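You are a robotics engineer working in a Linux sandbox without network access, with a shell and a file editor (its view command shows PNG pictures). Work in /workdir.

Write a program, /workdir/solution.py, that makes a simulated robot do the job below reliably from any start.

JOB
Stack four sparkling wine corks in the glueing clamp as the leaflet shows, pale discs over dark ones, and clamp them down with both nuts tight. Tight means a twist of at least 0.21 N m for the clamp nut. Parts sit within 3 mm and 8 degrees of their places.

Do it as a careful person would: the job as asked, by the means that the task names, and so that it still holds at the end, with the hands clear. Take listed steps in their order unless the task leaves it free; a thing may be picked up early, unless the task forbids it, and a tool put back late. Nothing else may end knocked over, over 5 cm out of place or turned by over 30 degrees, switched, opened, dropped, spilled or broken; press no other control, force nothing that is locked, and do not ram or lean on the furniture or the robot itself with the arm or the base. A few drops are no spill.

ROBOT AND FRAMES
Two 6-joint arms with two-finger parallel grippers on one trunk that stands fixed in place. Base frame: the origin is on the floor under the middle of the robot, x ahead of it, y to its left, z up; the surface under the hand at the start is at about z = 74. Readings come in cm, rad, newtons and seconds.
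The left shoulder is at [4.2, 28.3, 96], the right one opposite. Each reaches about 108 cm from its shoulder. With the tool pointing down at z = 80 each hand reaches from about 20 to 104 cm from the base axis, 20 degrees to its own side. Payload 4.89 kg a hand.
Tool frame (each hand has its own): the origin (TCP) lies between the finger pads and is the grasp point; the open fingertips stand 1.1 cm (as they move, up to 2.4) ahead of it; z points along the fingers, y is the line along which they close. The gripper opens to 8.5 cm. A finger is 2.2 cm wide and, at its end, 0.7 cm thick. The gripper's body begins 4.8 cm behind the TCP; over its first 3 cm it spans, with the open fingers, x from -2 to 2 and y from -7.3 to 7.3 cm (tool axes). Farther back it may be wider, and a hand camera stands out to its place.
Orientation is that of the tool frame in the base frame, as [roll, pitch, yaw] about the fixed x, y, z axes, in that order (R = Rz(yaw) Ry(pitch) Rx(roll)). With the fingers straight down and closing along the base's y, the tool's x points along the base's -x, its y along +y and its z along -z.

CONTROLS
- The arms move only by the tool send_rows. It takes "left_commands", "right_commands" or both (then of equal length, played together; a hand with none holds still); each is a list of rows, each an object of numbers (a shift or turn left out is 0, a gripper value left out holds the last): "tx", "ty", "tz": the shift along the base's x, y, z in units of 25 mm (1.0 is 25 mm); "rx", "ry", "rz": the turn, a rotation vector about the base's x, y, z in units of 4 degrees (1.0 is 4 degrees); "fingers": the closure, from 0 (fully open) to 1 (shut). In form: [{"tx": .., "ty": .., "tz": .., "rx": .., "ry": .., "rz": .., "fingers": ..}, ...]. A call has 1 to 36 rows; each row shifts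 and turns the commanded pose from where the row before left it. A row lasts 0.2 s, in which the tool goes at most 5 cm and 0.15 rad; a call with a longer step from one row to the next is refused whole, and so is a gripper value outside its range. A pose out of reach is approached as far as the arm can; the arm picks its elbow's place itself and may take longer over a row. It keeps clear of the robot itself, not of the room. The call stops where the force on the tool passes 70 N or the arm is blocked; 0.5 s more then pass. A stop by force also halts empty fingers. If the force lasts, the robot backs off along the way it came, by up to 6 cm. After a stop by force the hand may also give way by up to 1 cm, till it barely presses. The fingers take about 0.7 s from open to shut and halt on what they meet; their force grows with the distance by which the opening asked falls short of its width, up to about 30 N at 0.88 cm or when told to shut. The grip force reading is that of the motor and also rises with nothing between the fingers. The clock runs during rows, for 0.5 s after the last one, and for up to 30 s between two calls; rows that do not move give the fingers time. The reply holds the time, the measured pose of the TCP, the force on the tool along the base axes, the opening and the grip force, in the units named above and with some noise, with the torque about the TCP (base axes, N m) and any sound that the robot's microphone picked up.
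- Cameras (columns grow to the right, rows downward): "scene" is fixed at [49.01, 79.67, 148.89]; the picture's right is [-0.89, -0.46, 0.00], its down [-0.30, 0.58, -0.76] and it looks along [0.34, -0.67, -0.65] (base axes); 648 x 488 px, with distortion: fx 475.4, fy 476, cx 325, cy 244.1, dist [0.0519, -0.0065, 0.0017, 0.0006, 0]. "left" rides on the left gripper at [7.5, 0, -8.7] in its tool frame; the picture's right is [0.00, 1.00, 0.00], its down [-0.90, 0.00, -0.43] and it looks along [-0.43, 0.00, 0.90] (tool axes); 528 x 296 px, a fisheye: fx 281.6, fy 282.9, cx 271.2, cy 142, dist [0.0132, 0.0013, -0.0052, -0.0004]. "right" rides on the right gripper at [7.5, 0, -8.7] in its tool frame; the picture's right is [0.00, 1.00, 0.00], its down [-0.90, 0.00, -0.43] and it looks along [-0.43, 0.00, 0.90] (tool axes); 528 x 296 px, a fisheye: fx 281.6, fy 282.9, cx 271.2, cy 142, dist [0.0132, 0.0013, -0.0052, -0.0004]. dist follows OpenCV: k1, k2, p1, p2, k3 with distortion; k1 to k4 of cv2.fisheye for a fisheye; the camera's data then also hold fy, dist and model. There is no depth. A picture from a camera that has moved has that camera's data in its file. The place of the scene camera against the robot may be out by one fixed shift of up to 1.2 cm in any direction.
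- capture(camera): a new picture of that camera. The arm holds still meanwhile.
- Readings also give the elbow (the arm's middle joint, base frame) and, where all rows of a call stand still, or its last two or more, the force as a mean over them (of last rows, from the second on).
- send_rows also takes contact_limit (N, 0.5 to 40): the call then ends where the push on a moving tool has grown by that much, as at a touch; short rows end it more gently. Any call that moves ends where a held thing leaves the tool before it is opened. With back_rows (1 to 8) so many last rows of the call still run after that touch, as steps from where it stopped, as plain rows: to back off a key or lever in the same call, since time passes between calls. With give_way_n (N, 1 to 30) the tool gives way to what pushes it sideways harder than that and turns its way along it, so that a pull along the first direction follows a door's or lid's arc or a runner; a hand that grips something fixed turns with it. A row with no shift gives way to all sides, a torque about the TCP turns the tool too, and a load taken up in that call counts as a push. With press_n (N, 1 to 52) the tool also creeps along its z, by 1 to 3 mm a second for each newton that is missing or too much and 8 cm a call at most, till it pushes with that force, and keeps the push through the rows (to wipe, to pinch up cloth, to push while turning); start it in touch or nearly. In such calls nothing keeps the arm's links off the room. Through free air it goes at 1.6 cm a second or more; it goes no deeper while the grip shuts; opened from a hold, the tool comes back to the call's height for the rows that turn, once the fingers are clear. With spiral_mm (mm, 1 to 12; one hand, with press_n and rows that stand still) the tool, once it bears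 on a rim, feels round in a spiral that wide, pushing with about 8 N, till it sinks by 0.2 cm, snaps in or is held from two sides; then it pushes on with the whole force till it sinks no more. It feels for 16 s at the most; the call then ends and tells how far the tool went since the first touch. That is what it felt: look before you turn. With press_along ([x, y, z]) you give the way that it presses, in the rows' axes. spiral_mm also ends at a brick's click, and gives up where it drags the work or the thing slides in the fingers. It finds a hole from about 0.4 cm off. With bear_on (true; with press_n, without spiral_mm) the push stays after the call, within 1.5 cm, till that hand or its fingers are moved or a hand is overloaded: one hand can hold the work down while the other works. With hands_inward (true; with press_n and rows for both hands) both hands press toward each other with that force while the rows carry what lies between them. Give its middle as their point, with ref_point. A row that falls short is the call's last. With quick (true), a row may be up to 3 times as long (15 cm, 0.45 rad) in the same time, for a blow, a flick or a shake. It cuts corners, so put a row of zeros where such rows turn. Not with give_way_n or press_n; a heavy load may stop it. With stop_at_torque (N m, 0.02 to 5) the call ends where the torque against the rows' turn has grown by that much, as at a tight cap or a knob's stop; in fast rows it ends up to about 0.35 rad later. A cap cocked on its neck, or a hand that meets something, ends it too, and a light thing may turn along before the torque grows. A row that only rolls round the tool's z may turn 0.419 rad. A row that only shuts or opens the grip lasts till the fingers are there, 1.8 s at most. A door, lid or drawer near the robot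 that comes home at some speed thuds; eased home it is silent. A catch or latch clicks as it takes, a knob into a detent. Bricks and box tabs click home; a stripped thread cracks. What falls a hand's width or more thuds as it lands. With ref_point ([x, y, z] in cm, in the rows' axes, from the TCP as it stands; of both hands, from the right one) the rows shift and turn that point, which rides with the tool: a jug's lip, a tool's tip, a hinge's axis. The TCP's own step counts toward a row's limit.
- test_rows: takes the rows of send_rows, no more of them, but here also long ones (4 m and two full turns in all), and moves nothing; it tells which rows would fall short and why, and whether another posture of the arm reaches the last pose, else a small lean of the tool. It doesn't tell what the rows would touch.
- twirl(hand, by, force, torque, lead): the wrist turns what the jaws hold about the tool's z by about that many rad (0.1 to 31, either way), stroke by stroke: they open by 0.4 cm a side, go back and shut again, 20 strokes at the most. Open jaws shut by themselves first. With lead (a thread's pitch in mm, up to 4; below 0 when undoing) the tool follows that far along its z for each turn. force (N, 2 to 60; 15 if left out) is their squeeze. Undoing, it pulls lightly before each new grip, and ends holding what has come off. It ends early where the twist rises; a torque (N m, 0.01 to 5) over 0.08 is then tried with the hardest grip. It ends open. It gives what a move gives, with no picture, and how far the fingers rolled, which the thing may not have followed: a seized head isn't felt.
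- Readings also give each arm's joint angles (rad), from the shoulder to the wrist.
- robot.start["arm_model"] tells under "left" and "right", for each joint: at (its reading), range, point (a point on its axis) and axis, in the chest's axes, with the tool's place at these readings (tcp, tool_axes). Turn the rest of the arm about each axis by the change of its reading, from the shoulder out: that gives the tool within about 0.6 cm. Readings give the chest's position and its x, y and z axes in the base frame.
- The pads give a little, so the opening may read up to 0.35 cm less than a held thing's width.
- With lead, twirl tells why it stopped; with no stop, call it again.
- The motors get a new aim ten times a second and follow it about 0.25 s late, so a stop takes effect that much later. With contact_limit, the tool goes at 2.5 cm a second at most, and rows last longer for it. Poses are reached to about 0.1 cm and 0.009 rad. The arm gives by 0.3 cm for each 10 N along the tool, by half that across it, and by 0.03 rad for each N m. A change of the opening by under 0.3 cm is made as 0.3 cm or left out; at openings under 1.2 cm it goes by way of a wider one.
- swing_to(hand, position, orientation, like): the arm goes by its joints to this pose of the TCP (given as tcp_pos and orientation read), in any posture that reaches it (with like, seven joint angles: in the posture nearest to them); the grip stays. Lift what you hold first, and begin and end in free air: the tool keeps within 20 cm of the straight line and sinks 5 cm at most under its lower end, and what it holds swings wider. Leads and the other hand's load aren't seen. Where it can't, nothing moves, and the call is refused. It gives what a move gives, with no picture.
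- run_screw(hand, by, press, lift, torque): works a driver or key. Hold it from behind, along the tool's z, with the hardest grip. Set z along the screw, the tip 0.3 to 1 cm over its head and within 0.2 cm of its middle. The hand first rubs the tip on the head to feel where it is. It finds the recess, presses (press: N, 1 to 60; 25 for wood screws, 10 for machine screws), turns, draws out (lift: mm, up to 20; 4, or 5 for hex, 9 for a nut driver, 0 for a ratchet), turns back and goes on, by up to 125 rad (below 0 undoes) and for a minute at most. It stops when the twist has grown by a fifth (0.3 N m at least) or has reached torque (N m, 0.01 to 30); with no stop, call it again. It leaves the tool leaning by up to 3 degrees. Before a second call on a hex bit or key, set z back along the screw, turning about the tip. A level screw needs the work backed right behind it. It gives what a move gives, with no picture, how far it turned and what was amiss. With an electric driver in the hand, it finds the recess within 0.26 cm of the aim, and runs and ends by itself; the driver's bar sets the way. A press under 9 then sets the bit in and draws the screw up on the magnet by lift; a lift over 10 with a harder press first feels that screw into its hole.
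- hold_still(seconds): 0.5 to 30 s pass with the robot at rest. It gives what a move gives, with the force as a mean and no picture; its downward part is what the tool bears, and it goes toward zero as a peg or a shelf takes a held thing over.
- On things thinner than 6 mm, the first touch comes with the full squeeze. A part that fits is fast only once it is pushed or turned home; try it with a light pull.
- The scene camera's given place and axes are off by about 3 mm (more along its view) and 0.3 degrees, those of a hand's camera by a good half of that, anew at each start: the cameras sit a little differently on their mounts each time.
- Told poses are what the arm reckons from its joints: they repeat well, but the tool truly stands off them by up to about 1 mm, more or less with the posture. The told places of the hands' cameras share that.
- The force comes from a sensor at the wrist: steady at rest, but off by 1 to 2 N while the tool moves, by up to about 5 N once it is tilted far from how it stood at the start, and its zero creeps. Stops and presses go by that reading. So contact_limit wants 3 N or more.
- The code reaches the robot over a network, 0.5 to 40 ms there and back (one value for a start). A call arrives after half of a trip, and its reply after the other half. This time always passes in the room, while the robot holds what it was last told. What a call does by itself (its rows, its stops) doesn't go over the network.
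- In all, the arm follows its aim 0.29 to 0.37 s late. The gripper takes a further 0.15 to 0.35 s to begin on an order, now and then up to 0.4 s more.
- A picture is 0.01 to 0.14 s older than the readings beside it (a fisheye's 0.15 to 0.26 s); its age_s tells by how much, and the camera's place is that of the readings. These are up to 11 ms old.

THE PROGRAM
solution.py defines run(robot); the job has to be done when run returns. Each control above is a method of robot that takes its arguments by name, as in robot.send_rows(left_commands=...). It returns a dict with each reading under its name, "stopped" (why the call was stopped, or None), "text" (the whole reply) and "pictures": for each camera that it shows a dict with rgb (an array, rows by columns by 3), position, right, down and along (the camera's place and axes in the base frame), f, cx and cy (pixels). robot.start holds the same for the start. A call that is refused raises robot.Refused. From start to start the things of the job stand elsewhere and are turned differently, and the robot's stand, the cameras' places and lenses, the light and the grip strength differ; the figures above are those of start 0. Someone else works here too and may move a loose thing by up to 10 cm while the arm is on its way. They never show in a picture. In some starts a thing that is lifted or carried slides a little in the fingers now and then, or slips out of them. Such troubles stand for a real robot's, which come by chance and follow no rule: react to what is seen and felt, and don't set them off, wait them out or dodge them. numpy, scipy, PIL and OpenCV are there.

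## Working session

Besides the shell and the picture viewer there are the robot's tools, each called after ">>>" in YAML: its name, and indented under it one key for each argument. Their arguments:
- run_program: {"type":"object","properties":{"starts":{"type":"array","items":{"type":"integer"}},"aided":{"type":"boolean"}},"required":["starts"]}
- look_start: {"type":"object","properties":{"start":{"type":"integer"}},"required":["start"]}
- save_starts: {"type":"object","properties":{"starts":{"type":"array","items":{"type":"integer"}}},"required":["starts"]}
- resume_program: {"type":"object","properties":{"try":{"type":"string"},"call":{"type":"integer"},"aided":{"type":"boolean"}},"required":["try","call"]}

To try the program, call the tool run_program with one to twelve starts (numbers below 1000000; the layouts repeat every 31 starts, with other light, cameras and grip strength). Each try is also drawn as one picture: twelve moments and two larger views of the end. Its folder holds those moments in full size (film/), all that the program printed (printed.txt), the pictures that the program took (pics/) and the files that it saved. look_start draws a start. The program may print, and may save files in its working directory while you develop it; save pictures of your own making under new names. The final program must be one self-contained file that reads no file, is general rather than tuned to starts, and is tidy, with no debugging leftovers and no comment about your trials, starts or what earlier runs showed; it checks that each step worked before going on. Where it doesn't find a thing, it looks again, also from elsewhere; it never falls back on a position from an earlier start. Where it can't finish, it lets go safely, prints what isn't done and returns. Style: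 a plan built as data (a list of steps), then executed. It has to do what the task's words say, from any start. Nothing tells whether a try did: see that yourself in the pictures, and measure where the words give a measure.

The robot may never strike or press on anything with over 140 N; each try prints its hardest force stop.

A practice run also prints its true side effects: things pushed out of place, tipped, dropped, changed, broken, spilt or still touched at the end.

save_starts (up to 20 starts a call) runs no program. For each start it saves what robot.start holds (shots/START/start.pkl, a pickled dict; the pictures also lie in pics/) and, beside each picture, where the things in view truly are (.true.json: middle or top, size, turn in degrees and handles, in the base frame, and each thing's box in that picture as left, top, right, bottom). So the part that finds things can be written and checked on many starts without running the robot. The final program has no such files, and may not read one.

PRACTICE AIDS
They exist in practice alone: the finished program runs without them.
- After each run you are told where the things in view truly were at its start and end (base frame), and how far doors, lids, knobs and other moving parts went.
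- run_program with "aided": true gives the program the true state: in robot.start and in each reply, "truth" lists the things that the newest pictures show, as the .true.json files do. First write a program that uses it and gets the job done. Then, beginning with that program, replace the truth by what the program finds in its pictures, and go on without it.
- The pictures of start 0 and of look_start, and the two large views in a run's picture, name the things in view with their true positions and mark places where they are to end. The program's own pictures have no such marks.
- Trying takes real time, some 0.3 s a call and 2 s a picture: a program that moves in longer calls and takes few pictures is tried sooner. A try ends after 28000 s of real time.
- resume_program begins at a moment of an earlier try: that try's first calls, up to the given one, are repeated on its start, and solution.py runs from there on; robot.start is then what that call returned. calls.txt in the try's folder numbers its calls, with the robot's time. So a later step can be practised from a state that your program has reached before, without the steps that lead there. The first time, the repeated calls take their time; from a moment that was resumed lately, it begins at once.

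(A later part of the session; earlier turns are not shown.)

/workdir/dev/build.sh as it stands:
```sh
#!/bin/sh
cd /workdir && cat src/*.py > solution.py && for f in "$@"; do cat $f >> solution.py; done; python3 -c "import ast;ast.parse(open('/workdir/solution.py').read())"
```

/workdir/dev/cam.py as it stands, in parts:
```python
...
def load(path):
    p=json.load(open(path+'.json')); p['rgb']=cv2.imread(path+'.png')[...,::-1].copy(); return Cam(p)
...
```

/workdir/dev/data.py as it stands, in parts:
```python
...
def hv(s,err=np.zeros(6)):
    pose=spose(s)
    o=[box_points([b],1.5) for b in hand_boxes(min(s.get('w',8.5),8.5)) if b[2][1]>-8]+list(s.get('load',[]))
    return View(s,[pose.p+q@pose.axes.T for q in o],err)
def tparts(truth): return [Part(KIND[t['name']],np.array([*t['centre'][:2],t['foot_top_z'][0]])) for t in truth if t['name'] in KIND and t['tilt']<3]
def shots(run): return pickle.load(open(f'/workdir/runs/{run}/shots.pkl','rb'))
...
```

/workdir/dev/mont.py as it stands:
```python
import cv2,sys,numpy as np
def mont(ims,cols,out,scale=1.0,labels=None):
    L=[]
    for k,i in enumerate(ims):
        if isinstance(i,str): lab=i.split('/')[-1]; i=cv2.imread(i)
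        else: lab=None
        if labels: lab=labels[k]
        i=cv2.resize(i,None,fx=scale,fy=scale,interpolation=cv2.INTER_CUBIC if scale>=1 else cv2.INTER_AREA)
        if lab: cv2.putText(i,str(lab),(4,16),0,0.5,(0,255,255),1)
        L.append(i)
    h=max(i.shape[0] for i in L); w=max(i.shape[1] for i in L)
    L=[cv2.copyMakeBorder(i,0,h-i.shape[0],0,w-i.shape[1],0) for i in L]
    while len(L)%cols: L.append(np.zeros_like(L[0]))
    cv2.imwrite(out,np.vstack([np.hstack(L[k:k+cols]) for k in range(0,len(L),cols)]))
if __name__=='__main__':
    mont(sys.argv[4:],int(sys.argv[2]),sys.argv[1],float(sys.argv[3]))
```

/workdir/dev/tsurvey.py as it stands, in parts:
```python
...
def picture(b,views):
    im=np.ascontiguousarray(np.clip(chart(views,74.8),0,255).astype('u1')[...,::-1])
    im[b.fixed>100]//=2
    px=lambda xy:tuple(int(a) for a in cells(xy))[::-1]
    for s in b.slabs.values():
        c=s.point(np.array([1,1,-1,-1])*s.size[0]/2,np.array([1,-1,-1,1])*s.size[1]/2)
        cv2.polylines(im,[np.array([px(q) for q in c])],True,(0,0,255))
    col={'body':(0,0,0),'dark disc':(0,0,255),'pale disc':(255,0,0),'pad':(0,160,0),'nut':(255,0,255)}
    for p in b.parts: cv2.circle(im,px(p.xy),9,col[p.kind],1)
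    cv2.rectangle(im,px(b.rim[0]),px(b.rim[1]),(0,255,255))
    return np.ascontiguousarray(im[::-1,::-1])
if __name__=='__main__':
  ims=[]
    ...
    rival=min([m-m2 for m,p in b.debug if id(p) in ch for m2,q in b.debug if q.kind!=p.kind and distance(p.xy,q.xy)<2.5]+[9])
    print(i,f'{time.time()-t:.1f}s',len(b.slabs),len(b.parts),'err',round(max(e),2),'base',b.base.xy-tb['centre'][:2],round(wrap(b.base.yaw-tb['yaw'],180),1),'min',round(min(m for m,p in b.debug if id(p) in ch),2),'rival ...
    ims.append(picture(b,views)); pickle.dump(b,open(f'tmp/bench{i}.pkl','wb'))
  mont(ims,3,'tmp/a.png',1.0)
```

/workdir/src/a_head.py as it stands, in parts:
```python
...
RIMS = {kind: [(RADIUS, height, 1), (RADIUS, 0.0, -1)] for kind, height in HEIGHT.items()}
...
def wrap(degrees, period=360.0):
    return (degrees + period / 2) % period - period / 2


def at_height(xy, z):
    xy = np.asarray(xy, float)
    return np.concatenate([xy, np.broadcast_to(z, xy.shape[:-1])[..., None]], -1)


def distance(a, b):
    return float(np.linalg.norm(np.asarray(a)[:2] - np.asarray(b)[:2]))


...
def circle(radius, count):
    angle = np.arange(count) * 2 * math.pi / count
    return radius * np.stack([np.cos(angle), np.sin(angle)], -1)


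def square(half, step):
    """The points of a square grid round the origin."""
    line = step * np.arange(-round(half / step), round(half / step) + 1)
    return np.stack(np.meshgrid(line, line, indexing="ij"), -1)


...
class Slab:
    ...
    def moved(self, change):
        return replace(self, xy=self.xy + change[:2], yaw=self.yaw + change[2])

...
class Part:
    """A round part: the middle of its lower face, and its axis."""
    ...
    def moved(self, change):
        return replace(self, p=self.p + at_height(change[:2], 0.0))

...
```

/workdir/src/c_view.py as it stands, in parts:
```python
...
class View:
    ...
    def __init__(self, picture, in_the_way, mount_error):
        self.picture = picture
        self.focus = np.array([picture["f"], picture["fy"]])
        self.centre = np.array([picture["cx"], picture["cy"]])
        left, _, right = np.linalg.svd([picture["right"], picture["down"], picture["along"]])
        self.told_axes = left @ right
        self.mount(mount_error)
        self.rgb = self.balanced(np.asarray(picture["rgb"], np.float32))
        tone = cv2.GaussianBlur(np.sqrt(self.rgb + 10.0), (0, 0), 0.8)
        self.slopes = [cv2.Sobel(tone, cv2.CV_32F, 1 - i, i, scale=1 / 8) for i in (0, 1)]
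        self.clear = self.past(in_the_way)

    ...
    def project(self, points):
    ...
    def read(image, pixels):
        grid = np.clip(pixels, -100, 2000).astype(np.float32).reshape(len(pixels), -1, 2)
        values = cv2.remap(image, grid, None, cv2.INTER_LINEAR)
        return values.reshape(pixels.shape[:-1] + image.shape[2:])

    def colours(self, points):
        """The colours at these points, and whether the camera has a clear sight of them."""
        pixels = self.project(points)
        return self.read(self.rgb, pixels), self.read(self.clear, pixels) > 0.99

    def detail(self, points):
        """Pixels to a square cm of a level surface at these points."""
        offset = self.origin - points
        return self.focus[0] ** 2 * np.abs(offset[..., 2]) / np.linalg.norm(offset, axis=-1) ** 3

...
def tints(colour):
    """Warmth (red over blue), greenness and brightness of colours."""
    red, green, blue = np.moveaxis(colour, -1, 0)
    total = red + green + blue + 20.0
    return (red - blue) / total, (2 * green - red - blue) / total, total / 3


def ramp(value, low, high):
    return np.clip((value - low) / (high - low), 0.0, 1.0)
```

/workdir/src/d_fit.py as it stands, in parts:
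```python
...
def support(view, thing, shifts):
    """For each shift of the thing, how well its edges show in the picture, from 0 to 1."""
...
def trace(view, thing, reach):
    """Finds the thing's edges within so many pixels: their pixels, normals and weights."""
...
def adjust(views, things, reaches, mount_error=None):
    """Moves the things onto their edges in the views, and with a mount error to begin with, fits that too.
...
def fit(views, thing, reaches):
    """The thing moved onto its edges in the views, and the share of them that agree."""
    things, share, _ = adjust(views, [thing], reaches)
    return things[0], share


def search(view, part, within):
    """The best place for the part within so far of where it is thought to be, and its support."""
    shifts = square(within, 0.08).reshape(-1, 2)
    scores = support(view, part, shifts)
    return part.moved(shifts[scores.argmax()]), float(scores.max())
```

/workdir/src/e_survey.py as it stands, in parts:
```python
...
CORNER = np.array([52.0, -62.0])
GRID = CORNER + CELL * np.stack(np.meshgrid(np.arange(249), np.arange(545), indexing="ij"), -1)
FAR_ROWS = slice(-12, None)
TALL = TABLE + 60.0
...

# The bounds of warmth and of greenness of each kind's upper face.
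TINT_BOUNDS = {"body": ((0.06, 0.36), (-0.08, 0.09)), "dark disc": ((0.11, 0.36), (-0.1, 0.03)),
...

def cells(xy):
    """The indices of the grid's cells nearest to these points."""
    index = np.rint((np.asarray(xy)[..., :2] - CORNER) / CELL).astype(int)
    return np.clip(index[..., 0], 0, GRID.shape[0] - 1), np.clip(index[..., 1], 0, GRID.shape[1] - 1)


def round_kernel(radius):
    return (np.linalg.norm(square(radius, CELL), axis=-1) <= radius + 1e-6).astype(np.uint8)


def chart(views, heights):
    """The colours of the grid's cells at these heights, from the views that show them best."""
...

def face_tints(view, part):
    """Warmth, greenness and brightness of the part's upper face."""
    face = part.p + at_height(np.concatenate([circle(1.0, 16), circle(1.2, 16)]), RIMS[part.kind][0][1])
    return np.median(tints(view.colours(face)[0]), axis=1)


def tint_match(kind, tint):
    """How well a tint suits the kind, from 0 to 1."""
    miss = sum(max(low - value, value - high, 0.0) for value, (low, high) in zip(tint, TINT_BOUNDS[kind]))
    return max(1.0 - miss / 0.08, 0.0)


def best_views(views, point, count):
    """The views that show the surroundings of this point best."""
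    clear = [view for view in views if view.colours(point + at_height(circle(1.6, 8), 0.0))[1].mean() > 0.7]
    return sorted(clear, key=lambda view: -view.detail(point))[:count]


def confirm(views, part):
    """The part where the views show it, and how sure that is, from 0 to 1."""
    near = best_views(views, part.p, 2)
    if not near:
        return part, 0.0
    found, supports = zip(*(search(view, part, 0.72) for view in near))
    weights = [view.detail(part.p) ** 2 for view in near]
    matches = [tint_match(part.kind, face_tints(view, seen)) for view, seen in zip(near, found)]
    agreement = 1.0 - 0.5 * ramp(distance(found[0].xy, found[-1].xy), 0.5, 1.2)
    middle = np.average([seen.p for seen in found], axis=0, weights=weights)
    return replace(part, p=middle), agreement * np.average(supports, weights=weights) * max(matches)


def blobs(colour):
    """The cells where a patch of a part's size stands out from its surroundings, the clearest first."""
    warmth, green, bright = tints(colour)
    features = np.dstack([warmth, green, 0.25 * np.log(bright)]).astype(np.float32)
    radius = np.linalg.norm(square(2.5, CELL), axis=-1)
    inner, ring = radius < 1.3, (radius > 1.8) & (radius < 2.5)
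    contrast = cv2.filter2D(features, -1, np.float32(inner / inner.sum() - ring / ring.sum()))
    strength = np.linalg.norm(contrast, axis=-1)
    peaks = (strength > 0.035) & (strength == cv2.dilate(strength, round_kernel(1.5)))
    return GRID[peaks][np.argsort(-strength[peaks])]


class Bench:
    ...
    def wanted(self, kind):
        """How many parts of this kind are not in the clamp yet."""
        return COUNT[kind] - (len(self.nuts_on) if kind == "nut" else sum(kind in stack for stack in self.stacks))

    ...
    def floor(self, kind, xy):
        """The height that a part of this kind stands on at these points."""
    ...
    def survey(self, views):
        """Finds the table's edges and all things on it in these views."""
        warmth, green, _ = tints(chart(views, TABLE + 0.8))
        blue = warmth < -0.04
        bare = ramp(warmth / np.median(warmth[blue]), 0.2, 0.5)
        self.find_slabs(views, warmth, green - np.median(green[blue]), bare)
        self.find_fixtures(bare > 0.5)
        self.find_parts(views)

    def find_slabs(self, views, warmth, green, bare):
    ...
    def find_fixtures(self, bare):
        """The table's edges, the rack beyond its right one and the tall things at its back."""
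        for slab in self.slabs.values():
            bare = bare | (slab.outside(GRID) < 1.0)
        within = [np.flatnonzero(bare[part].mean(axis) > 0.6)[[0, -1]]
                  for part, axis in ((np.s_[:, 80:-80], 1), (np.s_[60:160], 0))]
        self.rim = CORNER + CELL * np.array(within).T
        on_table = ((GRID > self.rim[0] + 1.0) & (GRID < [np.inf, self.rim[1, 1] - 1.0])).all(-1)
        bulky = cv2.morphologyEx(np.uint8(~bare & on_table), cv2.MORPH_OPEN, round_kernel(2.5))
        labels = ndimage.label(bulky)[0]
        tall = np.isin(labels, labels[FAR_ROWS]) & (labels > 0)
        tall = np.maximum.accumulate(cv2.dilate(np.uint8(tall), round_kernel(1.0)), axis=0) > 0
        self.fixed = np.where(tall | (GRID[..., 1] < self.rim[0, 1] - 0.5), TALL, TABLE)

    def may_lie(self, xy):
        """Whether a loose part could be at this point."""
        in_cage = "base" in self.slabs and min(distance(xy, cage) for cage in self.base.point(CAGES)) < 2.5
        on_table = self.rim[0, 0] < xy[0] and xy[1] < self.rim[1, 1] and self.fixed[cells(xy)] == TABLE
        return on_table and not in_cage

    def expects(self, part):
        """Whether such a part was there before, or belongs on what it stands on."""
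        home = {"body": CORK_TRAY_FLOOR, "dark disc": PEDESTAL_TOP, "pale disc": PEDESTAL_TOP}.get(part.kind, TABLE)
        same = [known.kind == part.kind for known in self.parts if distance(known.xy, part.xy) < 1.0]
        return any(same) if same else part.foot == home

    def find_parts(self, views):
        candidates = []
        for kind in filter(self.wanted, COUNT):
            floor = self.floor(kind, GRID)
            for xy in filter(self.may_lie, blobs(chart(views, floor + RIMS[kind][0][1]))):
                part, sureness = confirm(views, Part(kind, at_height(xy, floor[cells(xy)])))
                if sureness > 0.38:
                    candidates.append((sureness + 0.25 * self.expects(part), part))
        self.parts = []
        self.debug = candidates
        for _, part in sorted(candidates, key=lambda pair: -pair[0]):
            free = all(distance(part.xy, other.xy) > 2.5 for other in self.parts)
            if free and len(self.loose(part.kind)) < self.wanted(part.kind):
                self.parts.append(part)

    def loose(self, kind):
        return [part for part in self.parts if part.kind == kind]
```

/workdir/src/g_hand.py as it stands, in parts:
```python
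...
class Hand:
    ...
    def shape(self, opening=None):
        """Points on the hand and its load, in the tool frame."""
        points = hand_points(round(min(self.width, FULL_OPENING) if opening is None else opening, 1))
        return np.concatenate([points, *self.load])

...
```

View /workdir/tmp/a.png

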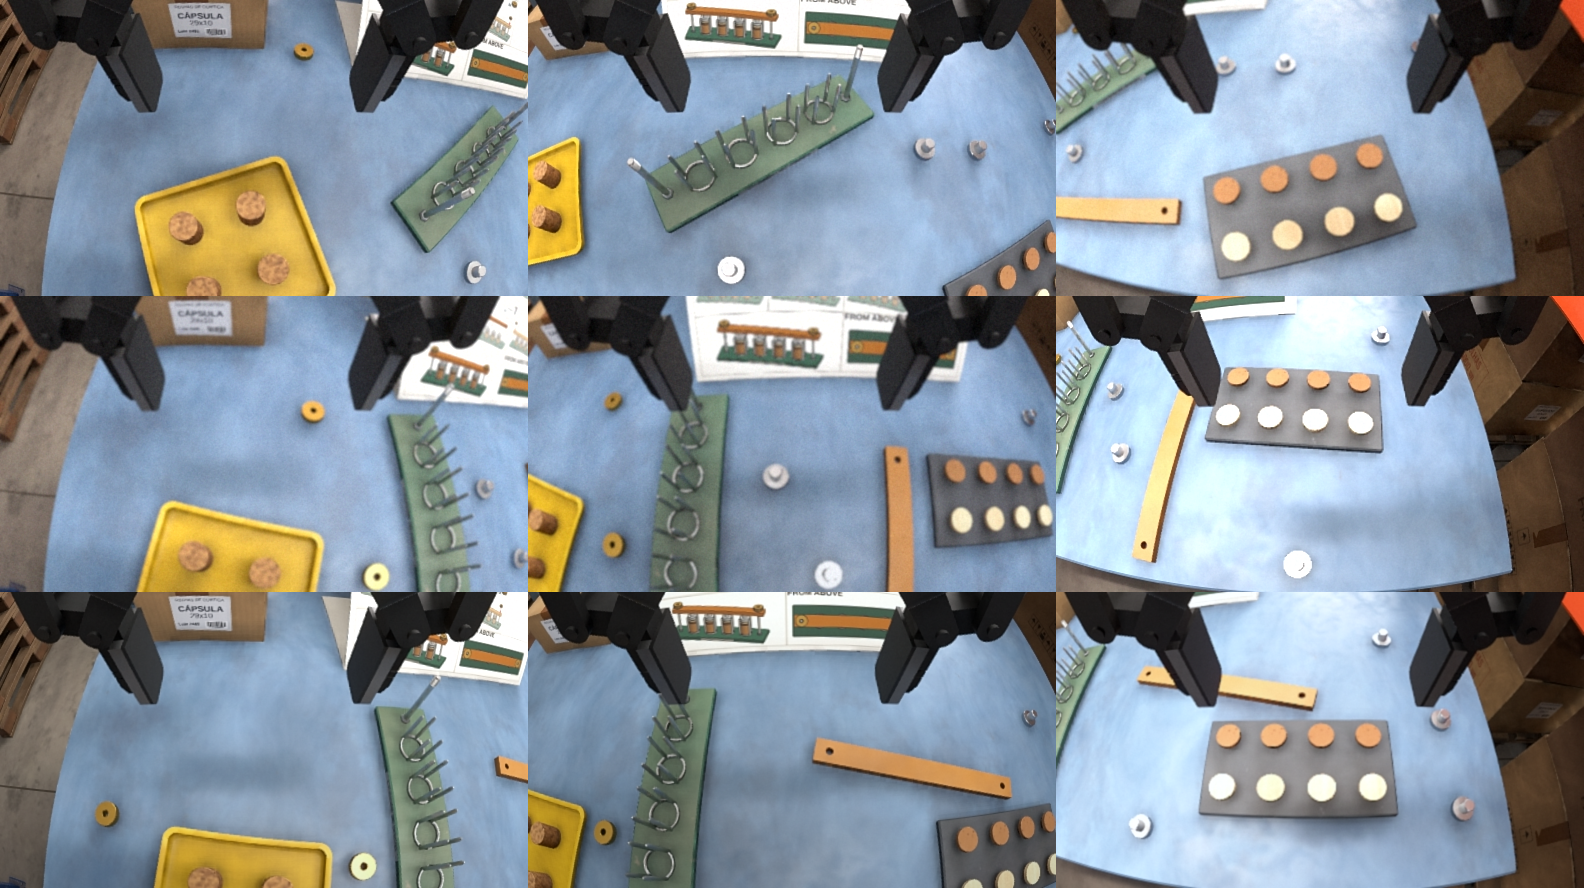

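```bash
cd /workdir && python3 - <<'EOF'
p='src/e_survey.py'; s=open(p).read()
s=s.replace("np.arange(249)","np.arange(273)").replace("FAR_ROWS = slice(-12, None)","FAR_ROWS = slice(-24, None)")
a=s.index("# The bounds of warmth"); b=s.index("def cells(")
s=s[:a]+'''# For each kind's upper face, the bounds of its warmth, its greenness and the one less the other.
TINT_BOUNDS = {"body": ((0.06, 0.4), (-0.08, 0.09), (0.05, 0.4)),
               "dark disc": ((0.11, 0.4), (-0.1, 0.03), (0.18, 0.45)),
               "pale disc": ((-0.01, 0.2), (-0.02, 0.07), (-0.03, 0.13)),
               "pad": ((-0.08, 0.1), (-0.05, 0.03), (-0.08, 0.14)),
               "nut": ((0.08, 0.7), (0.05, 0.3), (0.0, 0.5))}


'''+s[b:]
a=s.index("def face_tints("); b=s.index("def best_views(")
s=s[:a]+'''def tint_match(colour, part):
    """How well the chart's colour on the part's upper face suits its kind, from 0 to 1."""
    warmth, green, _ = np.median(tints(colour[cells(part.xy + circle(0.95, 16))]), axis=1)
    bounded = zip((warmth, green, warmth - green), TINT_BOUNDS[part.kind])
    return max(1.0 - sum(max(low - value, value - high, 0.0) for value, (low, high) in bounded) / 0.08, 0.0)


'''+s[b:]
a=s.index("def confirm("); b=s.index("def blobs(")
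s=s[:a]+s[b:]
s=s.replace("""        bare = ramp(warmth / np.median(warmth[blue]), 0.2, 0.5)
        self.find_slabs(views, warmth, green - np.median(green[blue]), bare)
""","""        green -= np.median(green[blue])
        bare = ramp(warmth / np.median(warmth[blue]), 0.2, 0.5) * (1.0 - ramp(green, 0.04, 0.08))
        self.find_slabs(views, warmth, green, bare)
""")
s=s.replace("""        bulky = cv2.morphologyEx(np.uint8(~bare & on_table), cv2.MORPH_OPEN, round_kernel(2.5))
""","""        covered = cv2.morphologyEx(np.uint8(~bare & on_table), cv2.MORPH_CLOSE, round_kernel(0.75))
        bulky = cv2.morphologyEx(covered, cv2.MORPH_OPEN, round_kernel(2.5))
""").replace("cv2.dilate(np.uint8(tall), round_kernel(1.0))","cv2.dilate(np.uint8(tall), round_kernel(0.5))")
s=s.replace("""            for xy in filter(self.may_lie, blobs(chart(views, floor + RIMS[kind][0][1]))):
                part, sureness = confirm(views, Part(kind, at_height(xy, floor[cells(xy)])))
                if sureness > 0.38:
                    candidates.append((sureness + 0.25 * self.expects(part), part))
""","""            colour = chart(views, floor + RIMS[kind][0][1])
            for xy in filter(self.may_lie, blobs(colour)):
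                part = Part(kind, at_height(xy, floor[cells(xy)]))
                if tint_match(colour, part):
                    part, sureness = search(best_views(views, part.p, 3), part, 1.75)
                    sureness *= tint_match(colour, part)
                    if sureness > 0.38 and self.may_lie(part.xy):
                        candidates.append((sureness + 0.25 * self.expects(part), part))
""")
s=s.replace("strength > 0.035","strength > 0.025")
open(p,'w').write(s)
p='src/d_fit.py'; s=open(p).read()
a=s.index("def search(")
s=s[:a]+'''def search(views, part, within):
    """The best place for the part within so far of where it is thought to be, and its support."""
    shifts = square(within, 0.125)
    scores, weight = np.zeros(shifts.shape[:2]), 1e-9
    for view in views:
        score = support(view, part, shifts.reshape(-1, 2)).reshape(scores.shape)
        if len(views) > 1:
            score = 0.2 * score + 0.8 * ndimage.maximum_filter(score, 3)
        scores, weight = scores + view.detail(part.p) * score, weight + view.detail(part.p)
    best = np.unravel_index(scores.argmax(), scores.shape)
    return part.moved(shifts[best]), float(scores[best] / weight)

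'''
open(p,'w').write(s)
s=open('dev/tsurvey.py').read()
s=s.replace("mont(ims,3,'tmp/a.png',1.0)","mont(ims,4,'tmp/a.png',0.72)")
open('dev/tsurvey.py','w').write(s)
EOF
sh dev/build.sh; python3 dev/tsurvey.py $(cd runs; ls -d 006*) > tmp/o1.txt & sleep 3; python3 dev/tsurvey.py $(cd runs; ls -d 017*); wait; cat tmp/o1.txt
```

```text
12 10.8s 4 18 err 0.3 base [0.31 0.06] -0.3 min 0.83 rival 0.09 [(0.44, 'dark disc'), (0.41, 'dark disc')] [ 60.25 -48.75 106.5   68.75]
14 11.0s 4 18 err 0.48 base [ 0.05 -0.17] -0.3 min 0.87 rival 0.05 [(0.48, 'dark disc'), (0.47, 'dark disc')] [ 60.25 -49.75 107.    68.75]
16 11.4s 4 18 err 0.35 base [-0.01  0.04] -0.3 min 0.81 rival 0.13 [(0.51, 'dark disc'), (0.44, 'body')] [ 60.25 -49.25 108.    68.75]
19 10.7s 4 18 err 0.38 base [ 0.48 -0.27] -0.3 min 0.82 rival 0.15 [(0.64, 'body'), (0.46, 'dark disc')] [ 60.25 -49.5  107.75  69.  ]
21 10.0s 4 18 err 0.28 base [ 0.19 -0.02] 0.4 min 0.83 rival 0.13 [(0.45, 'dark disc'), (0.43, 'dark disc')] [ 60.25 -48.75 107.5   68.75]
23 10.6s 4 18 err 0.4 base [ 0.04 -0.06] 0.2 min 0.84 rival 0.07 [(0.45, 'dark disc'), (0.4, 'dark disc')] [ 60.25 -49.5  104.    68.5 ]
24 9.9s 4 18 err 0.26 base [-0.08  0.02] -0.1 min 0.72 rival 0.17 [(0.44, 'dark disc'), (0.43, 'dark disc')] [ 60.   -49.   106.5   68.75]
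26 10.3s 4 18 err 0.41 base [ 0.38 -0.09] 0.5 min 0.39 rival 0.18 [(0.48, 'dark disc')] [ 60.5  -48.75 107.75  68.75]
27 9.3s 4 18 err 0.41 base [0.01 0.17] 0.3 min 0.77 rival 0.14 [(0.5, 'dark disc'), (0.43, 'dark disc')] [ 60.25 -49.25 106.75  68.75]
28 10.7s 4 18 err 0.39 base [-0.   -0.03] 0.1 min 0.84 rival 0.09 [(0.45, 'dark disc'), (0.44, 'dark disc')] [ 60.25 -49.   103.    68.75]
29 10.2s 4 18 err 0.23 base [0.12 0.13] 0.3 min 0.85 rival 0.18 [(0.41, 'dark disc'), (0.41, 'dark disc')] [ 60.25 -49.25 108.    69.  ]
30 10.0s 4 18 err 0.69 base [0.29 0.15] 0.1 min 0.85 rival 0.24 [(0.48, 'dark disc'), (0.46, 'dark disc')] [ 60.25 -49.5  107.5   69.  ]
0 12.5s 4 17 err 32.46 base [ 0.12 -0.18] -0.6 min 0.82 rival 0.11 [(0.81, 'pad'), (0.49, 'pale disc')] [ 60.   -49.5  108.5   69.25]
1 11.3s 4 18 err 0.3 base [0.04 0.17] 0.1 min 0.82 rival 0.12 [(0.48, 'body'), (0.42, 'body')] [ 60.   -48.75 106.25  69.75]
10 12.0s 4 18 err 0.45 base [0.08 0.06] -0.2 min 0.78 rival 0.11 [(0.48, 'body'), (0.41, 'pale disc')] [ 59.75 -49.25 103.    69.5 ]
11 11.7s 4 18 err 0.38 base [-0.06 -0.18] 0.2 min 0.87 rival 0.17 [(0.47, 'body'), (0.44, 'body')] [ 59.75 -49.   106.75  69.25]
2 13.3s 4 18 err 0.53 base [ 0.12 -0.12] -0.1 min 0.77 rival 0.18 [(0.47, 'body'), (0.45, 'pale disc')] [ 59.75 -49.25 107.5   69.5 ]
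3 11.8s 4 18 err 0.34 base [-0.05  0.21] 0.2 min 0.84 rival 0.14 [(0.5, 'body'), (0.44, 'dark disc')] [ 59.75 -49.25 104.25  69.5 ]
4 12.4s 4 18 err 0.65 base [0.18 0.1 ] 0.7 min 0.81 rival 0.15 [(0.66, 'pad'), (0.66, 'nut')] [ 60.25 -48.75 107.5   69.25]
5 10.9s 4 18 err 0.68 base [-0.36 -0.21] -0.1 min 0.73 rival 0.16 [(0.46, 'body'), (0.41, 'pale disc')] [ 59.75 -49.5  106.    69.25]
6 10.7s 4 18 err 0.48 base [-0.08 -0.57] -0.2 min 0.78 rival 0.17 [(0.44, 'pale disc'), (0.44, 'pale disc')] [ 59.75 -49.5  107.    68.75]
7 12.1s 4 17 err 21.72 base [ 0.44 -0.33] 0.2 min 0.8 rival 0.13 [(0.77, 'pad'), (0.58, 'pale disc')] [ 60.25 -49.   100.    69.25]
8 11.4s 4 18 err 15.36 base [-0.02 -0.03] 0.4 min 0.38 rival 0.12 [(0.83, 'pad'), (0.68, 'pale disc')] [ 60.   -49.   106.75  69.  ]
9 10.1s 4 18 err 0.31 base [ 0.09 -0.  ] -0.8 min 0.85 rival 0.23 [(0.5, 'body'), (0.43, 'pale disc')] [ 60.   -49.25 106.25  69.25]
```

```bash
cd /workdir && python3 - <<'EOF'
p='src/e_survey.py'; s=open(p).read()
a=s.index("def tint_match("); b=s.index("def best_views(")
s=s[:a]+'''def tint_match(views, part):
    """How well the colour of the part's upper face suits its kind, from 0 to 1.

    Glints only make it paler, so the view that shows it warmest counts.
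    """
    face = part.p + at_height(circle(0.95, 16), RIMS[part.kind][0][1])
    warmth, green, _ = max(tuple(np.median(tints(view.colours(face)[0]), axis=1)) for view in views)
    bounded = zip((warmth, green, warmth - green), TINT_BOUNDS[part.kind])
    return max(1.0 - sum(max(low - value, value - high, 0.0) for value, (low, high) in bounded) / 0.08, 0.0)


'''+s[b:]
a=s.index("    def find_parts("); b=s.index("    def loose(")
s=s[:a]+'''    def candidates(self, views, kind):
        """All that looks like an upright part of this kind, each with its merit."""
        floor = self.floor(kind, GRID)
        for xy in filter(self.may_lie, blobs(chart(views, floor + RIMS[kind][0][1]))):
            part = Part(kind, at_height(xy, floor[cells(xy)]))
            near = best_views(views, part.p, 3)
            if near and tint_match(near, part):
                part, sureness = search(near, part, 1.75)
                sureness *= tint_match(near, part)
                if sureness > 0.4 and self.may_lie(part.xy):
                    yield sureness + 0.25 * self.expects(part), part

    def find_parts(self, views):
        """Gives each part that is not in the clamp a place of its own, with the greatest merit in all."""
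        found = [pair for kind in filter(self.wanted, COUNT) for pair in self.candidates(views, kind)]
        places = []
        for merit, part in sorted(found, key=lambda pair: -pair[0]):
            same = next((place for place in places if distance(part.xy, place[0][1].xy) < 2.5), None)
            places.append([(merit, part)]) if same is None else same.append((merit, part))
        offers = [[next((pair for pair in place if pair[1].kind == kind), (0.0, None)) for place in places]
                  for kind in COUNT for _ in range(self.wanted(kind))]
        merits = np.array([[merit for merit, _ in row] for row in offers], ndmin=2)
        chosen = zip(*optimize.linear_sum_assignment(merits, maximize=True))
        self.parts = [offers[row][column][1] for row, column in chosen if merits[row, column]]
        self.debug = found

'''+s[b:]
s=s.replace('"pad": ((-0.08, 0.1), (-0.05, 0.03), (-0.08, 0.14))','"pad": ((-0.08, 0.12), (-0.05, 0.03), (-0.08, 0.15))').replace('"pale disc": ((-0.01, 0.2), (-0.02, 0.07), (-0.03, 0.13))','"pale disc": ((0.01, 0.22), (-0.02, 0.07), (-0.02, 0.15))').replace('(0.18, 0.45)','(0.2, 0.5)')
open(p,'w').write(s)
s=open('dev/tsurvey.py').read()
s=s.replace("    print(i,","""    for p in b.parts:
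        near=best_views(views,p.p,3); face=p.p+at_height(circle(.95,16),RIMS[p.kind][0][1])
        w,g,_=max(tuple(np.median(tints(v.colours(face)[0]),axis=1)) for v in near); ST.setdefault(p.kind,[]).append((w,g,w-g))
    print(i,""").replace("  ims=[]\n","  ims=[]; ST={}\n")+"  for k in ST: print(k,np.percentile(ST[k],[0,50,100],axis=0).T.ravel())\n"
open('dev/tsurvey.py','w').write(s)
EOF
sh dev/build.sh; python3 dev/tsurvey.py $(cd runs; ls -d 006*) > tmp/o1.txt & sleep 25; python3 dev/tsurvey.py $(cd runs; ls -d 017*) | cut -c1-120; wait; cut -c1-120 tmp/o1.txt
```

```text
12 12.1s 4 18 err 0.3 base [0.31 0.06] -0.3 min 0.83 rival 0.14 [(0.44, 'dark disc'), (0.41, 'dark disc')] [ 60.25 -48.7
14 9.6s 4 18 err 0.48 base [ 0.05 -0.17] -0.3 min 0.87 rival 0.07 [(0.48, 'dark disc'), (0.47, 'dark disc')] [ 60.25 -49
16 10.1s 4 18 err 0.35 base [-0.01  0.04] -0.3 min 0.81 rival 0.16 [(0.51, 'dark disc'), (0.44, 'body')] [ 60.25 -49.25 
19 8.3s 4 18 err 0.38 base [ 0.48 -0.27] -0.3 min 0.82 rival 0.2 [(0.64, 'body'), (0.46, 'dark disc')] [ 60.25 -49.5  10
21 8.6s 4 18 err 0.28 base [ 0.19 -0.02] 0.4 min 0.83 rival 0.13 [(0.45, 'dark disc'), (0.43, 'dark disc')] [ 60.25 -48.
23 9.5s 4 18 err 0.4 base [ 0.04 -0.06] 0.2 min 0.84 rival 0.11 [(0.53, 'dark disc'), (0.45, 'dark disc')] [ 60.25 -49.5
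24 9.6s 4 18 err 0.26 base [-0.08  0.02] -0.1 min 0.73 rival 0.19 [(0.44, 'dark disc'), (0.43, 'dark disc')] [ 60.   -49
26 9.9s 4 17 err 24.71 base [ 0.38 -0.09] 0.5 min 0.71 rival 0.19 [(0.48, 'dark disc')] [ 60.5  -48.75 107.75  68.75]
27 8.8s 4 18 err 0.41 base [0.01 0.17] 0.3 min 0.77 rival 0.17 [(0.5, 'dark disc'), (0.43, 'dark disc')] [ 60.25 -49.25 
28 8.8s 4 18 err 0.39 base [-0.   -0.03] 0.1 min 0.84 rival 0.17 [(0.45, 'dark disc'), (0.44, 'dark disc')] [ 60.25 -49.
29 9.2s 4 18 err 0.23 base [0.12 0.13] 0.3 min 0.87 rival 0.18 [(0.41, 'dark disc'), (0.41, 'dark disc')] [ 60.25 -49.25
30 9.5s 4 17 err 12.68 base [0.29 0.15] 0.1 min 0.85 rival 0.24 [(0.48, 'dark disc'), (0.46, 'dark disc')] [ 60.25 -49.5
body [ 0.17  0.23  0.25 -0.02 -0.01  0.02  0.16  0.23  0.27]
dark disc [ 0.22  0.23  0.25 -0.05 -0.03 -0.02  0.24  0.26  0.31]
pale disc [0.01 0.07 0.12 0.01 0.03 0.06 0.   0.04 0.1 ]
pad [-0.01  0.01  0.07 -0.05 -0.01  0.   -0.01  0.02  0.12]
nut [0.16 0.3  0.31 0.04 0.09 0.11 0.12 0.21 0.24]
0 12.6s 4 18 err 0.57 base [ 0.12 -0.18] -0.6 min 0.7 rival 0.22 [(0.49, 'pale disc'), (0.47, 'body')] [ 60.   -49.5  10
1 10.7s 4 18 err 0.3 base [0.04 0.17] 0.1 min 0.82 rival 0.21 [(0.48, 'body'), (0.42, 'pale disc')] [ 60.   -48.75 106.2
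10 11.8s 4 18 err 0.45 base [0.08 0.06] -0.2 min 0.78 rival 0.16 [(0.48, 'body')] [ 59.75 -49.25 103.    69.5 ]
11 11.5s 4 18 err 0.38 base [-0.06 -0.18] 0.2 min 0.87 rival 0.17 [(0.49, 'pale disc'), (0.47, 'body')] [ 59.75 -49.   1
2 11.5s 4 18 err 0.53 base [ 0.12 -0.12] -0.1 min 0.77 rival 0.2 [(0.47, 'body'), (0.45, 'pale disc')] [ 59.75 -49.25 10
3 10.4s 4 18 err 0.34 base [-0.05  0.21] 0.2 min 0.84 rival 0.14 [(0.5, 'body'), (0.48, 'dark disc')] [ 59.75 -49.25 104
4 12.1s 4 18 err 0.65 base [0.18 0.1 ] 0.7 min 0.81 rival 0.15 [(0.67, 'nut'), (0.48, 'body')] [ 60.25 -48.75 107.5   69
5 11.6s 4 18 err 0.68 base [-0.36 -0.21] -0.1 min 0.73 rival 0.14 [(0.49, 'dark disc'), (0.46, 'body')] [ 59.75 -49.5  1
6 10.1s 4 18 err 0.48 base [-0.08 -0.57] -0.2 min 0.73 rival 0.2 [(0.65, 'pad'), (0.44, 'pale disc')] [ 59.75 -49.5  107
7 11.2s 4 18 err 0.61 base [ 0.44 -0.33] 0.2 min 0.77 rival 0.2 [(0.48, 'body'), (0.44, 'dark disc')] [ 60.25 -49.   100
8 10.7s 4 17 err 0.3 base [-0.02 -0.03] 0.4 min 0.83 rival 0.13 [(0.74, 'pale disc'), (0.72, 'pad')] [ 60.   -49.   106.
9 10.2s 4 18 err 0.31 base [ 0.09 -0.  ] -0.8 min 0.85 rival 0.26 [(0.5, 'body'), (0.43, 'pale disc')] [ 60.   -49.25 10
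body [ 0.16  0.21  0.23 -0.01  0.    0.06  0.1   0.21  0.25]
dark disc [ 0.2   0.23  0.25 -0.04 -0.03 -0.01  0.22  0.25  0.29]
pale disc [ 0.    0.01  0.06 -0.    0.02  0.04 -0.01  0.    0.02]
pad [-0.01  0.01  0.08 -0.07 -0.    0.   -0.01  0.02  0.15]
nut [0.22 0.28 0.3  0.07 0.08 0.16 0.06 0.19 0.21]
```

```bash
cd /workdir && sed -i 's/"pad": ((-0.08, 0.12), (-0.05, 0.03), (-0.08, 0.15))/"pad": ((-0.08, 0.14), (-0.1, 0.03), (-0.08, 0.22))/' src/e_survey.py && sh dev/build.sh && python3 dev/tsurvey.py 017_start26 017_start30 | head -2 | cut -c1-150; cat > dev/tcal.py <<'EOF'
import sys; sys.path.insert(0,'dev')
from data import *
def evec(err,v):
    # error of a point 17 cm along the camera's axis, in camera right/down
    return err[:2]+np.cross(-err[3:],[0,0,17.])[:2]
for run in sys.argv[1:]:
    i=int(run.split('start')[1]); S=shots(run); b=pickle.load(open(f'tmp/bench{i}.pkl','rb'))
    T=json.load(open(f'shots/{i}/pics/000_scene.true.json'))['things']; tb=[t for t in T if t['name']=='clamp base'][0]
    for side in('left','right'):
        s=[x for x in S[6:] if x['cam']==side]; t0=time.time()
        V=[hv(x) for x in s[:4]]
        c=s[0]['tcp'][:2]
        P=[p for p in b.parts if distance(p.xy,c)<9 and p.kind in(('body',) if side=='left' else('dark disc','pale disc'))]
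        P2,share,err=adjust(V,P,(8,4,2,2),np.zeros(6)); t1=time.time()-t0
        tp=tparts(T); d=np.array([p.xy-min(tp,key=lambda q:distance(q.xy,p.xy)).xy for p in P2])
        out=f"{i} {side[0]} n{len(P)} {t1:.1f}s sh {share:.2f} err {err[:3]} {err[3:]*1000} d {d.mean(0)}"
        if len(s)>5:
            W=[hv(x,err) for x in s[4:]]
            each=[fit([w],b.base,(6,3,2)) for w in W]
            e=np.array([[*(q.xy-tb['centre'][:2]),wrap(q.yaw-tb['yaw'],180)] for q,_ in each])
            out+=f" | base {e.mean(0)} ptp {np.ptp(e,axis=0)} sh {min(sh for _,sh in each):.2f}"
        print(out)
EOF
python3 dev/tcal.py $(cd runs; ls -d 017*)
```

```text
26 12.7s 4 18 err 0.41 base [ 0.38 -0.09] 0.5 min 0.71 rival 0.19 [(0.48, 'dark disc')] [ 60.5  -48.75 107.75  68.75]
30 10.7s 4 18 err 0.69 base [0.29 0.15] 0.1 min 0.85 rival 0.24 [(0.48, 'dark disc'), (0.46, 'dark disc')] [ 60.25 -49.5  107.5   69.  ]
12 l n3 0.6s sh 0.91 err [-0.15 -0.16 -0.28] [-0.32 -1.82 -1.51] d [ 0.07 -0.07] | base [ 0.22 -0.   -0.24] ptp [0.12 0.17 0.07] sh 0.69
12 r n6 2.0s sh 0.78 err [-0.13  0.1  -0.03] [ 0.5  -1.62  1.03] d [-0.02  0.17] | base [ 0.07  0.2  -0.52] ptp [0.07 0.16 0.05] sh 0.70
14 l n3 0.3s sh 0.92 err [ 0.07 -0.05 -0.01] [ 0.24 -1.93 -5.  ] d [-0.   -0.04] | base [ 0.15  0.03 -0.59] ptp [0.15 0.14 0.09] sh 0.65
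14 r n6 1.9s sh 0.78 err [0.05 0.06 0.26] [-1.54 -5.98 -4.41] d [ 0.08 -0.16] | base [ 0.38 -0.05 -0.64] ptp [0.26 0.22 0.  ] sh 0.76
16 l n3 0.6s sh 0.92 err [-0.11  0.27 -0.26] [-3.54 -3.75  0.56] d [0.03 0.06] | base [ 0.3   0.11 -0.31] ptp [0.19 0.13 0.13] sh 0.84
16 r n6 1.9s sh 0.80 err [-0.04 -0.06  0.1 ] [ -3.55   0.37 -12.11] d [-0.02  0.01] | base [ 0.46  0.05 -0.92] ptp [0.1  0.4  0.16] sh 0.40
19 l n3 0.4s sh 0.92 err [0.01 0.08 0.38] [-2.27 -0.74 -2.34] d [ 0.08 -0.05] | base [ 0.22  0.13 -0.47] ptp [0.09 0.07 0.06] sh 0.87
19 r n6 1.9s sh 0.78 err [-0.1   0.08  0.55] [-1.92 -6.92 -0.55] d [-0.02 -0.  ] | base [ 0.2   0.2  -0.42] ptp [0.03 0.18 0.13] sh 0.59
21 l n3 0.4s sh 0.91 err [-0.06  0.16 -0.18] [-1.12 -1.38 -0.57] d [ 0.03 -0.06] | base [0.23 0.05 0.39] ptp [0.12 0.17 0.06] sh 0.67
21 r n4 1.0s sh 0.80 err [ 0.14  0.12 -0.45] [-2.08 -2.16 -0.06] d [0.1  0.05] | base [ 0.53  0.25 -0.36] ptp [0.12 0.38 0.99] sh 0.70
23 l n3 0.3s sh 0.89 err [ 0.2   0.13 -0.32] [-2.08  0.42 -0.81] d [-0.01  0.01] | base [0.05 0.15 0.15] ptp [0.11 0.1  0.07] sh 0.71
23 r n6 2.1s sh 0.78 err [0.1  0.08 0.27] [ 2.31 -6.89 -0.08] d [0.03 0.01] | base [0.2  0.46 0.26] ptp [0.18 0.23 0.26] sh 0.75
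24 l n3 0.4s sh 0.92 err [ 0.08  0.18 -0.12] [ 1.22 -0.76 -1.34] d [-0.04 -0.01] | base [ 0.23  0.04 -0.24] ptp [0.3  0.33 0.22] sh 0.86
24 r n6 2.1s sh 0.79 err [-0.03  0.07  0.05] [-2.69 -4.   -1.56] d [-0.04  0.01] | base [ 0.25  0.12 -0.12] ptp [0.02 0.32 0.17] sh 0.69
26 l n3 0.5s sh 0.90 err [ 0.08 -0.11 -0.09] [-2.27 -1.06 -9.62] d [0.08 0.06] | base [ 0.24  0.07 -0.19] ptp [0.15 0.19 0.08] sh 0.76
26 r n6 2.1s sh 0.79 err [-0.19  0.02 -0.16] [-1.27 -4.54 -2.3 ] d [-0.05 -0.02] | base [0.3  0.05 0.02] ptp [0.39 0.32 0.06] sh 0.82
27 l n3 0.6s sh 0.91 err [-0.14  0.23 -0.18] [-7.9   1.53 -0.47] d [-0.05 -0.08] | base [ 0.09 -0.06  0.46] ptp [0.09 0.13 0.04] sh 0.89
27 r n6 2.1s sh 0.79 err [0.   0.25 0.46] [ 0.73 -3.54 -0.94] d [0.02 0.08] | base [0.3  0.1  0.38] ptp [0.18 0.17 0.32] sh 0.71
28 l n3 0.7s sh 0.90 err [0.02 0.11 0.09] [-0.86 -2.12 -2.46] d [-0.05  0.01] | base [-0.05  0.07  0.04] ptp [0.02 0.11 0.1 ] sh 0.92
28 r n6 2.1s sh 0.78 err [-0.1  -0.19 -0.02] [ 0.16 -3.   -4.71] d [ 0.09 -0.1 ] | base [ 0.14  0.14 -0.01] ptp [0.35 0.1  0.24] sh 0.85
29 l n3 0.5s sh 0.90 err [-0.13  0.18  0.  ] [-2.65 -2.76 -1.77] d [0.04 0.07] | base [0.04 0.23 0.25] ptp [0.05 0.13 0.09] sh 0.84
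29 r n4 1.1s sh 0.78 err [0.06 0.05 0.12] [-3.08 -3.76 -0.95] d [-0.03 -0.05] | base [0.07 0.22 0.44] ptp [0.28 0.07 0.24] sh 0.85
30 l n3 0.5s sh 0.93 err [-0.05  0.    0.11] [-0.47 -0.14 -6.74] d [ 0.07 -0.02] | base [ 0.04  0.16 -0.15] ptp [0.03 0.13 0.11] sh 0.94
30 r n6 1.9s sh 0.78 err [0.03 0.08 0.5 ] [ 3.33 -7.4  -0.62] d [-0.11 -0.  ] | base [-0.15  0.18  0.22] ptp [0.13 0.13 0.42] sh 0.87
```

```bash
cd /workdir && sed -i 's/self.centre = np.array(\[picture\["cx"\], picture\["cy"\]\])/self.centre = np.array([picture["cx"], picture["cy"]]) - 0.5/' src/c_view.py && sh dev/build.sh && cat > tmp/t.py <<'EOF'
import sys; sys.path.insert(0,'dev')
from data import *
ims=[]
for i in (12,26):
    S=shots(f'017_start{i}'); b=pickle.load(open(f'tmp/bench{i}.pkl','rb'))
    s=[x for x in S[6:] if x['cam']=='left']; V=[hv(x) for x in s[:4]]
    P=[p for p in b.parts if distance(p.xy,s[0]['tcp'])<9 and p.kind=='body']
    P2,share,err=adjust(V,P,(8,4,2,2),np.zeros(6))
    w=hv(s[5],err); q,_=fit([w],b.base,(6,3,2)); sc=3
    im=cv2.resize(np.clip(w.rgb,0,255).astype('u1')[...,::-1],None,fx=sc,fy=sc,interpolation=cv2.INTER_CUBIC)
    pts,found,n,wt,cl=trace(w,q,3)
    for a,f,k in zip(w.project(pts),found,wt):
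        cv2.circle(im,tuple(int(x) for x in (a+.5)*sc),1,(0,0,255),-1)
        if k>.3: cv2.circle(im,tuple(int(x) for x in (f+.5)*sc),1,(0,255,255),-1)
    ims.append(im[::-1,::-1][170:720])
mont(ims,1,'tmp/a.png')
EOF
python3 tmp/t.py
```

```text
(no output)
```

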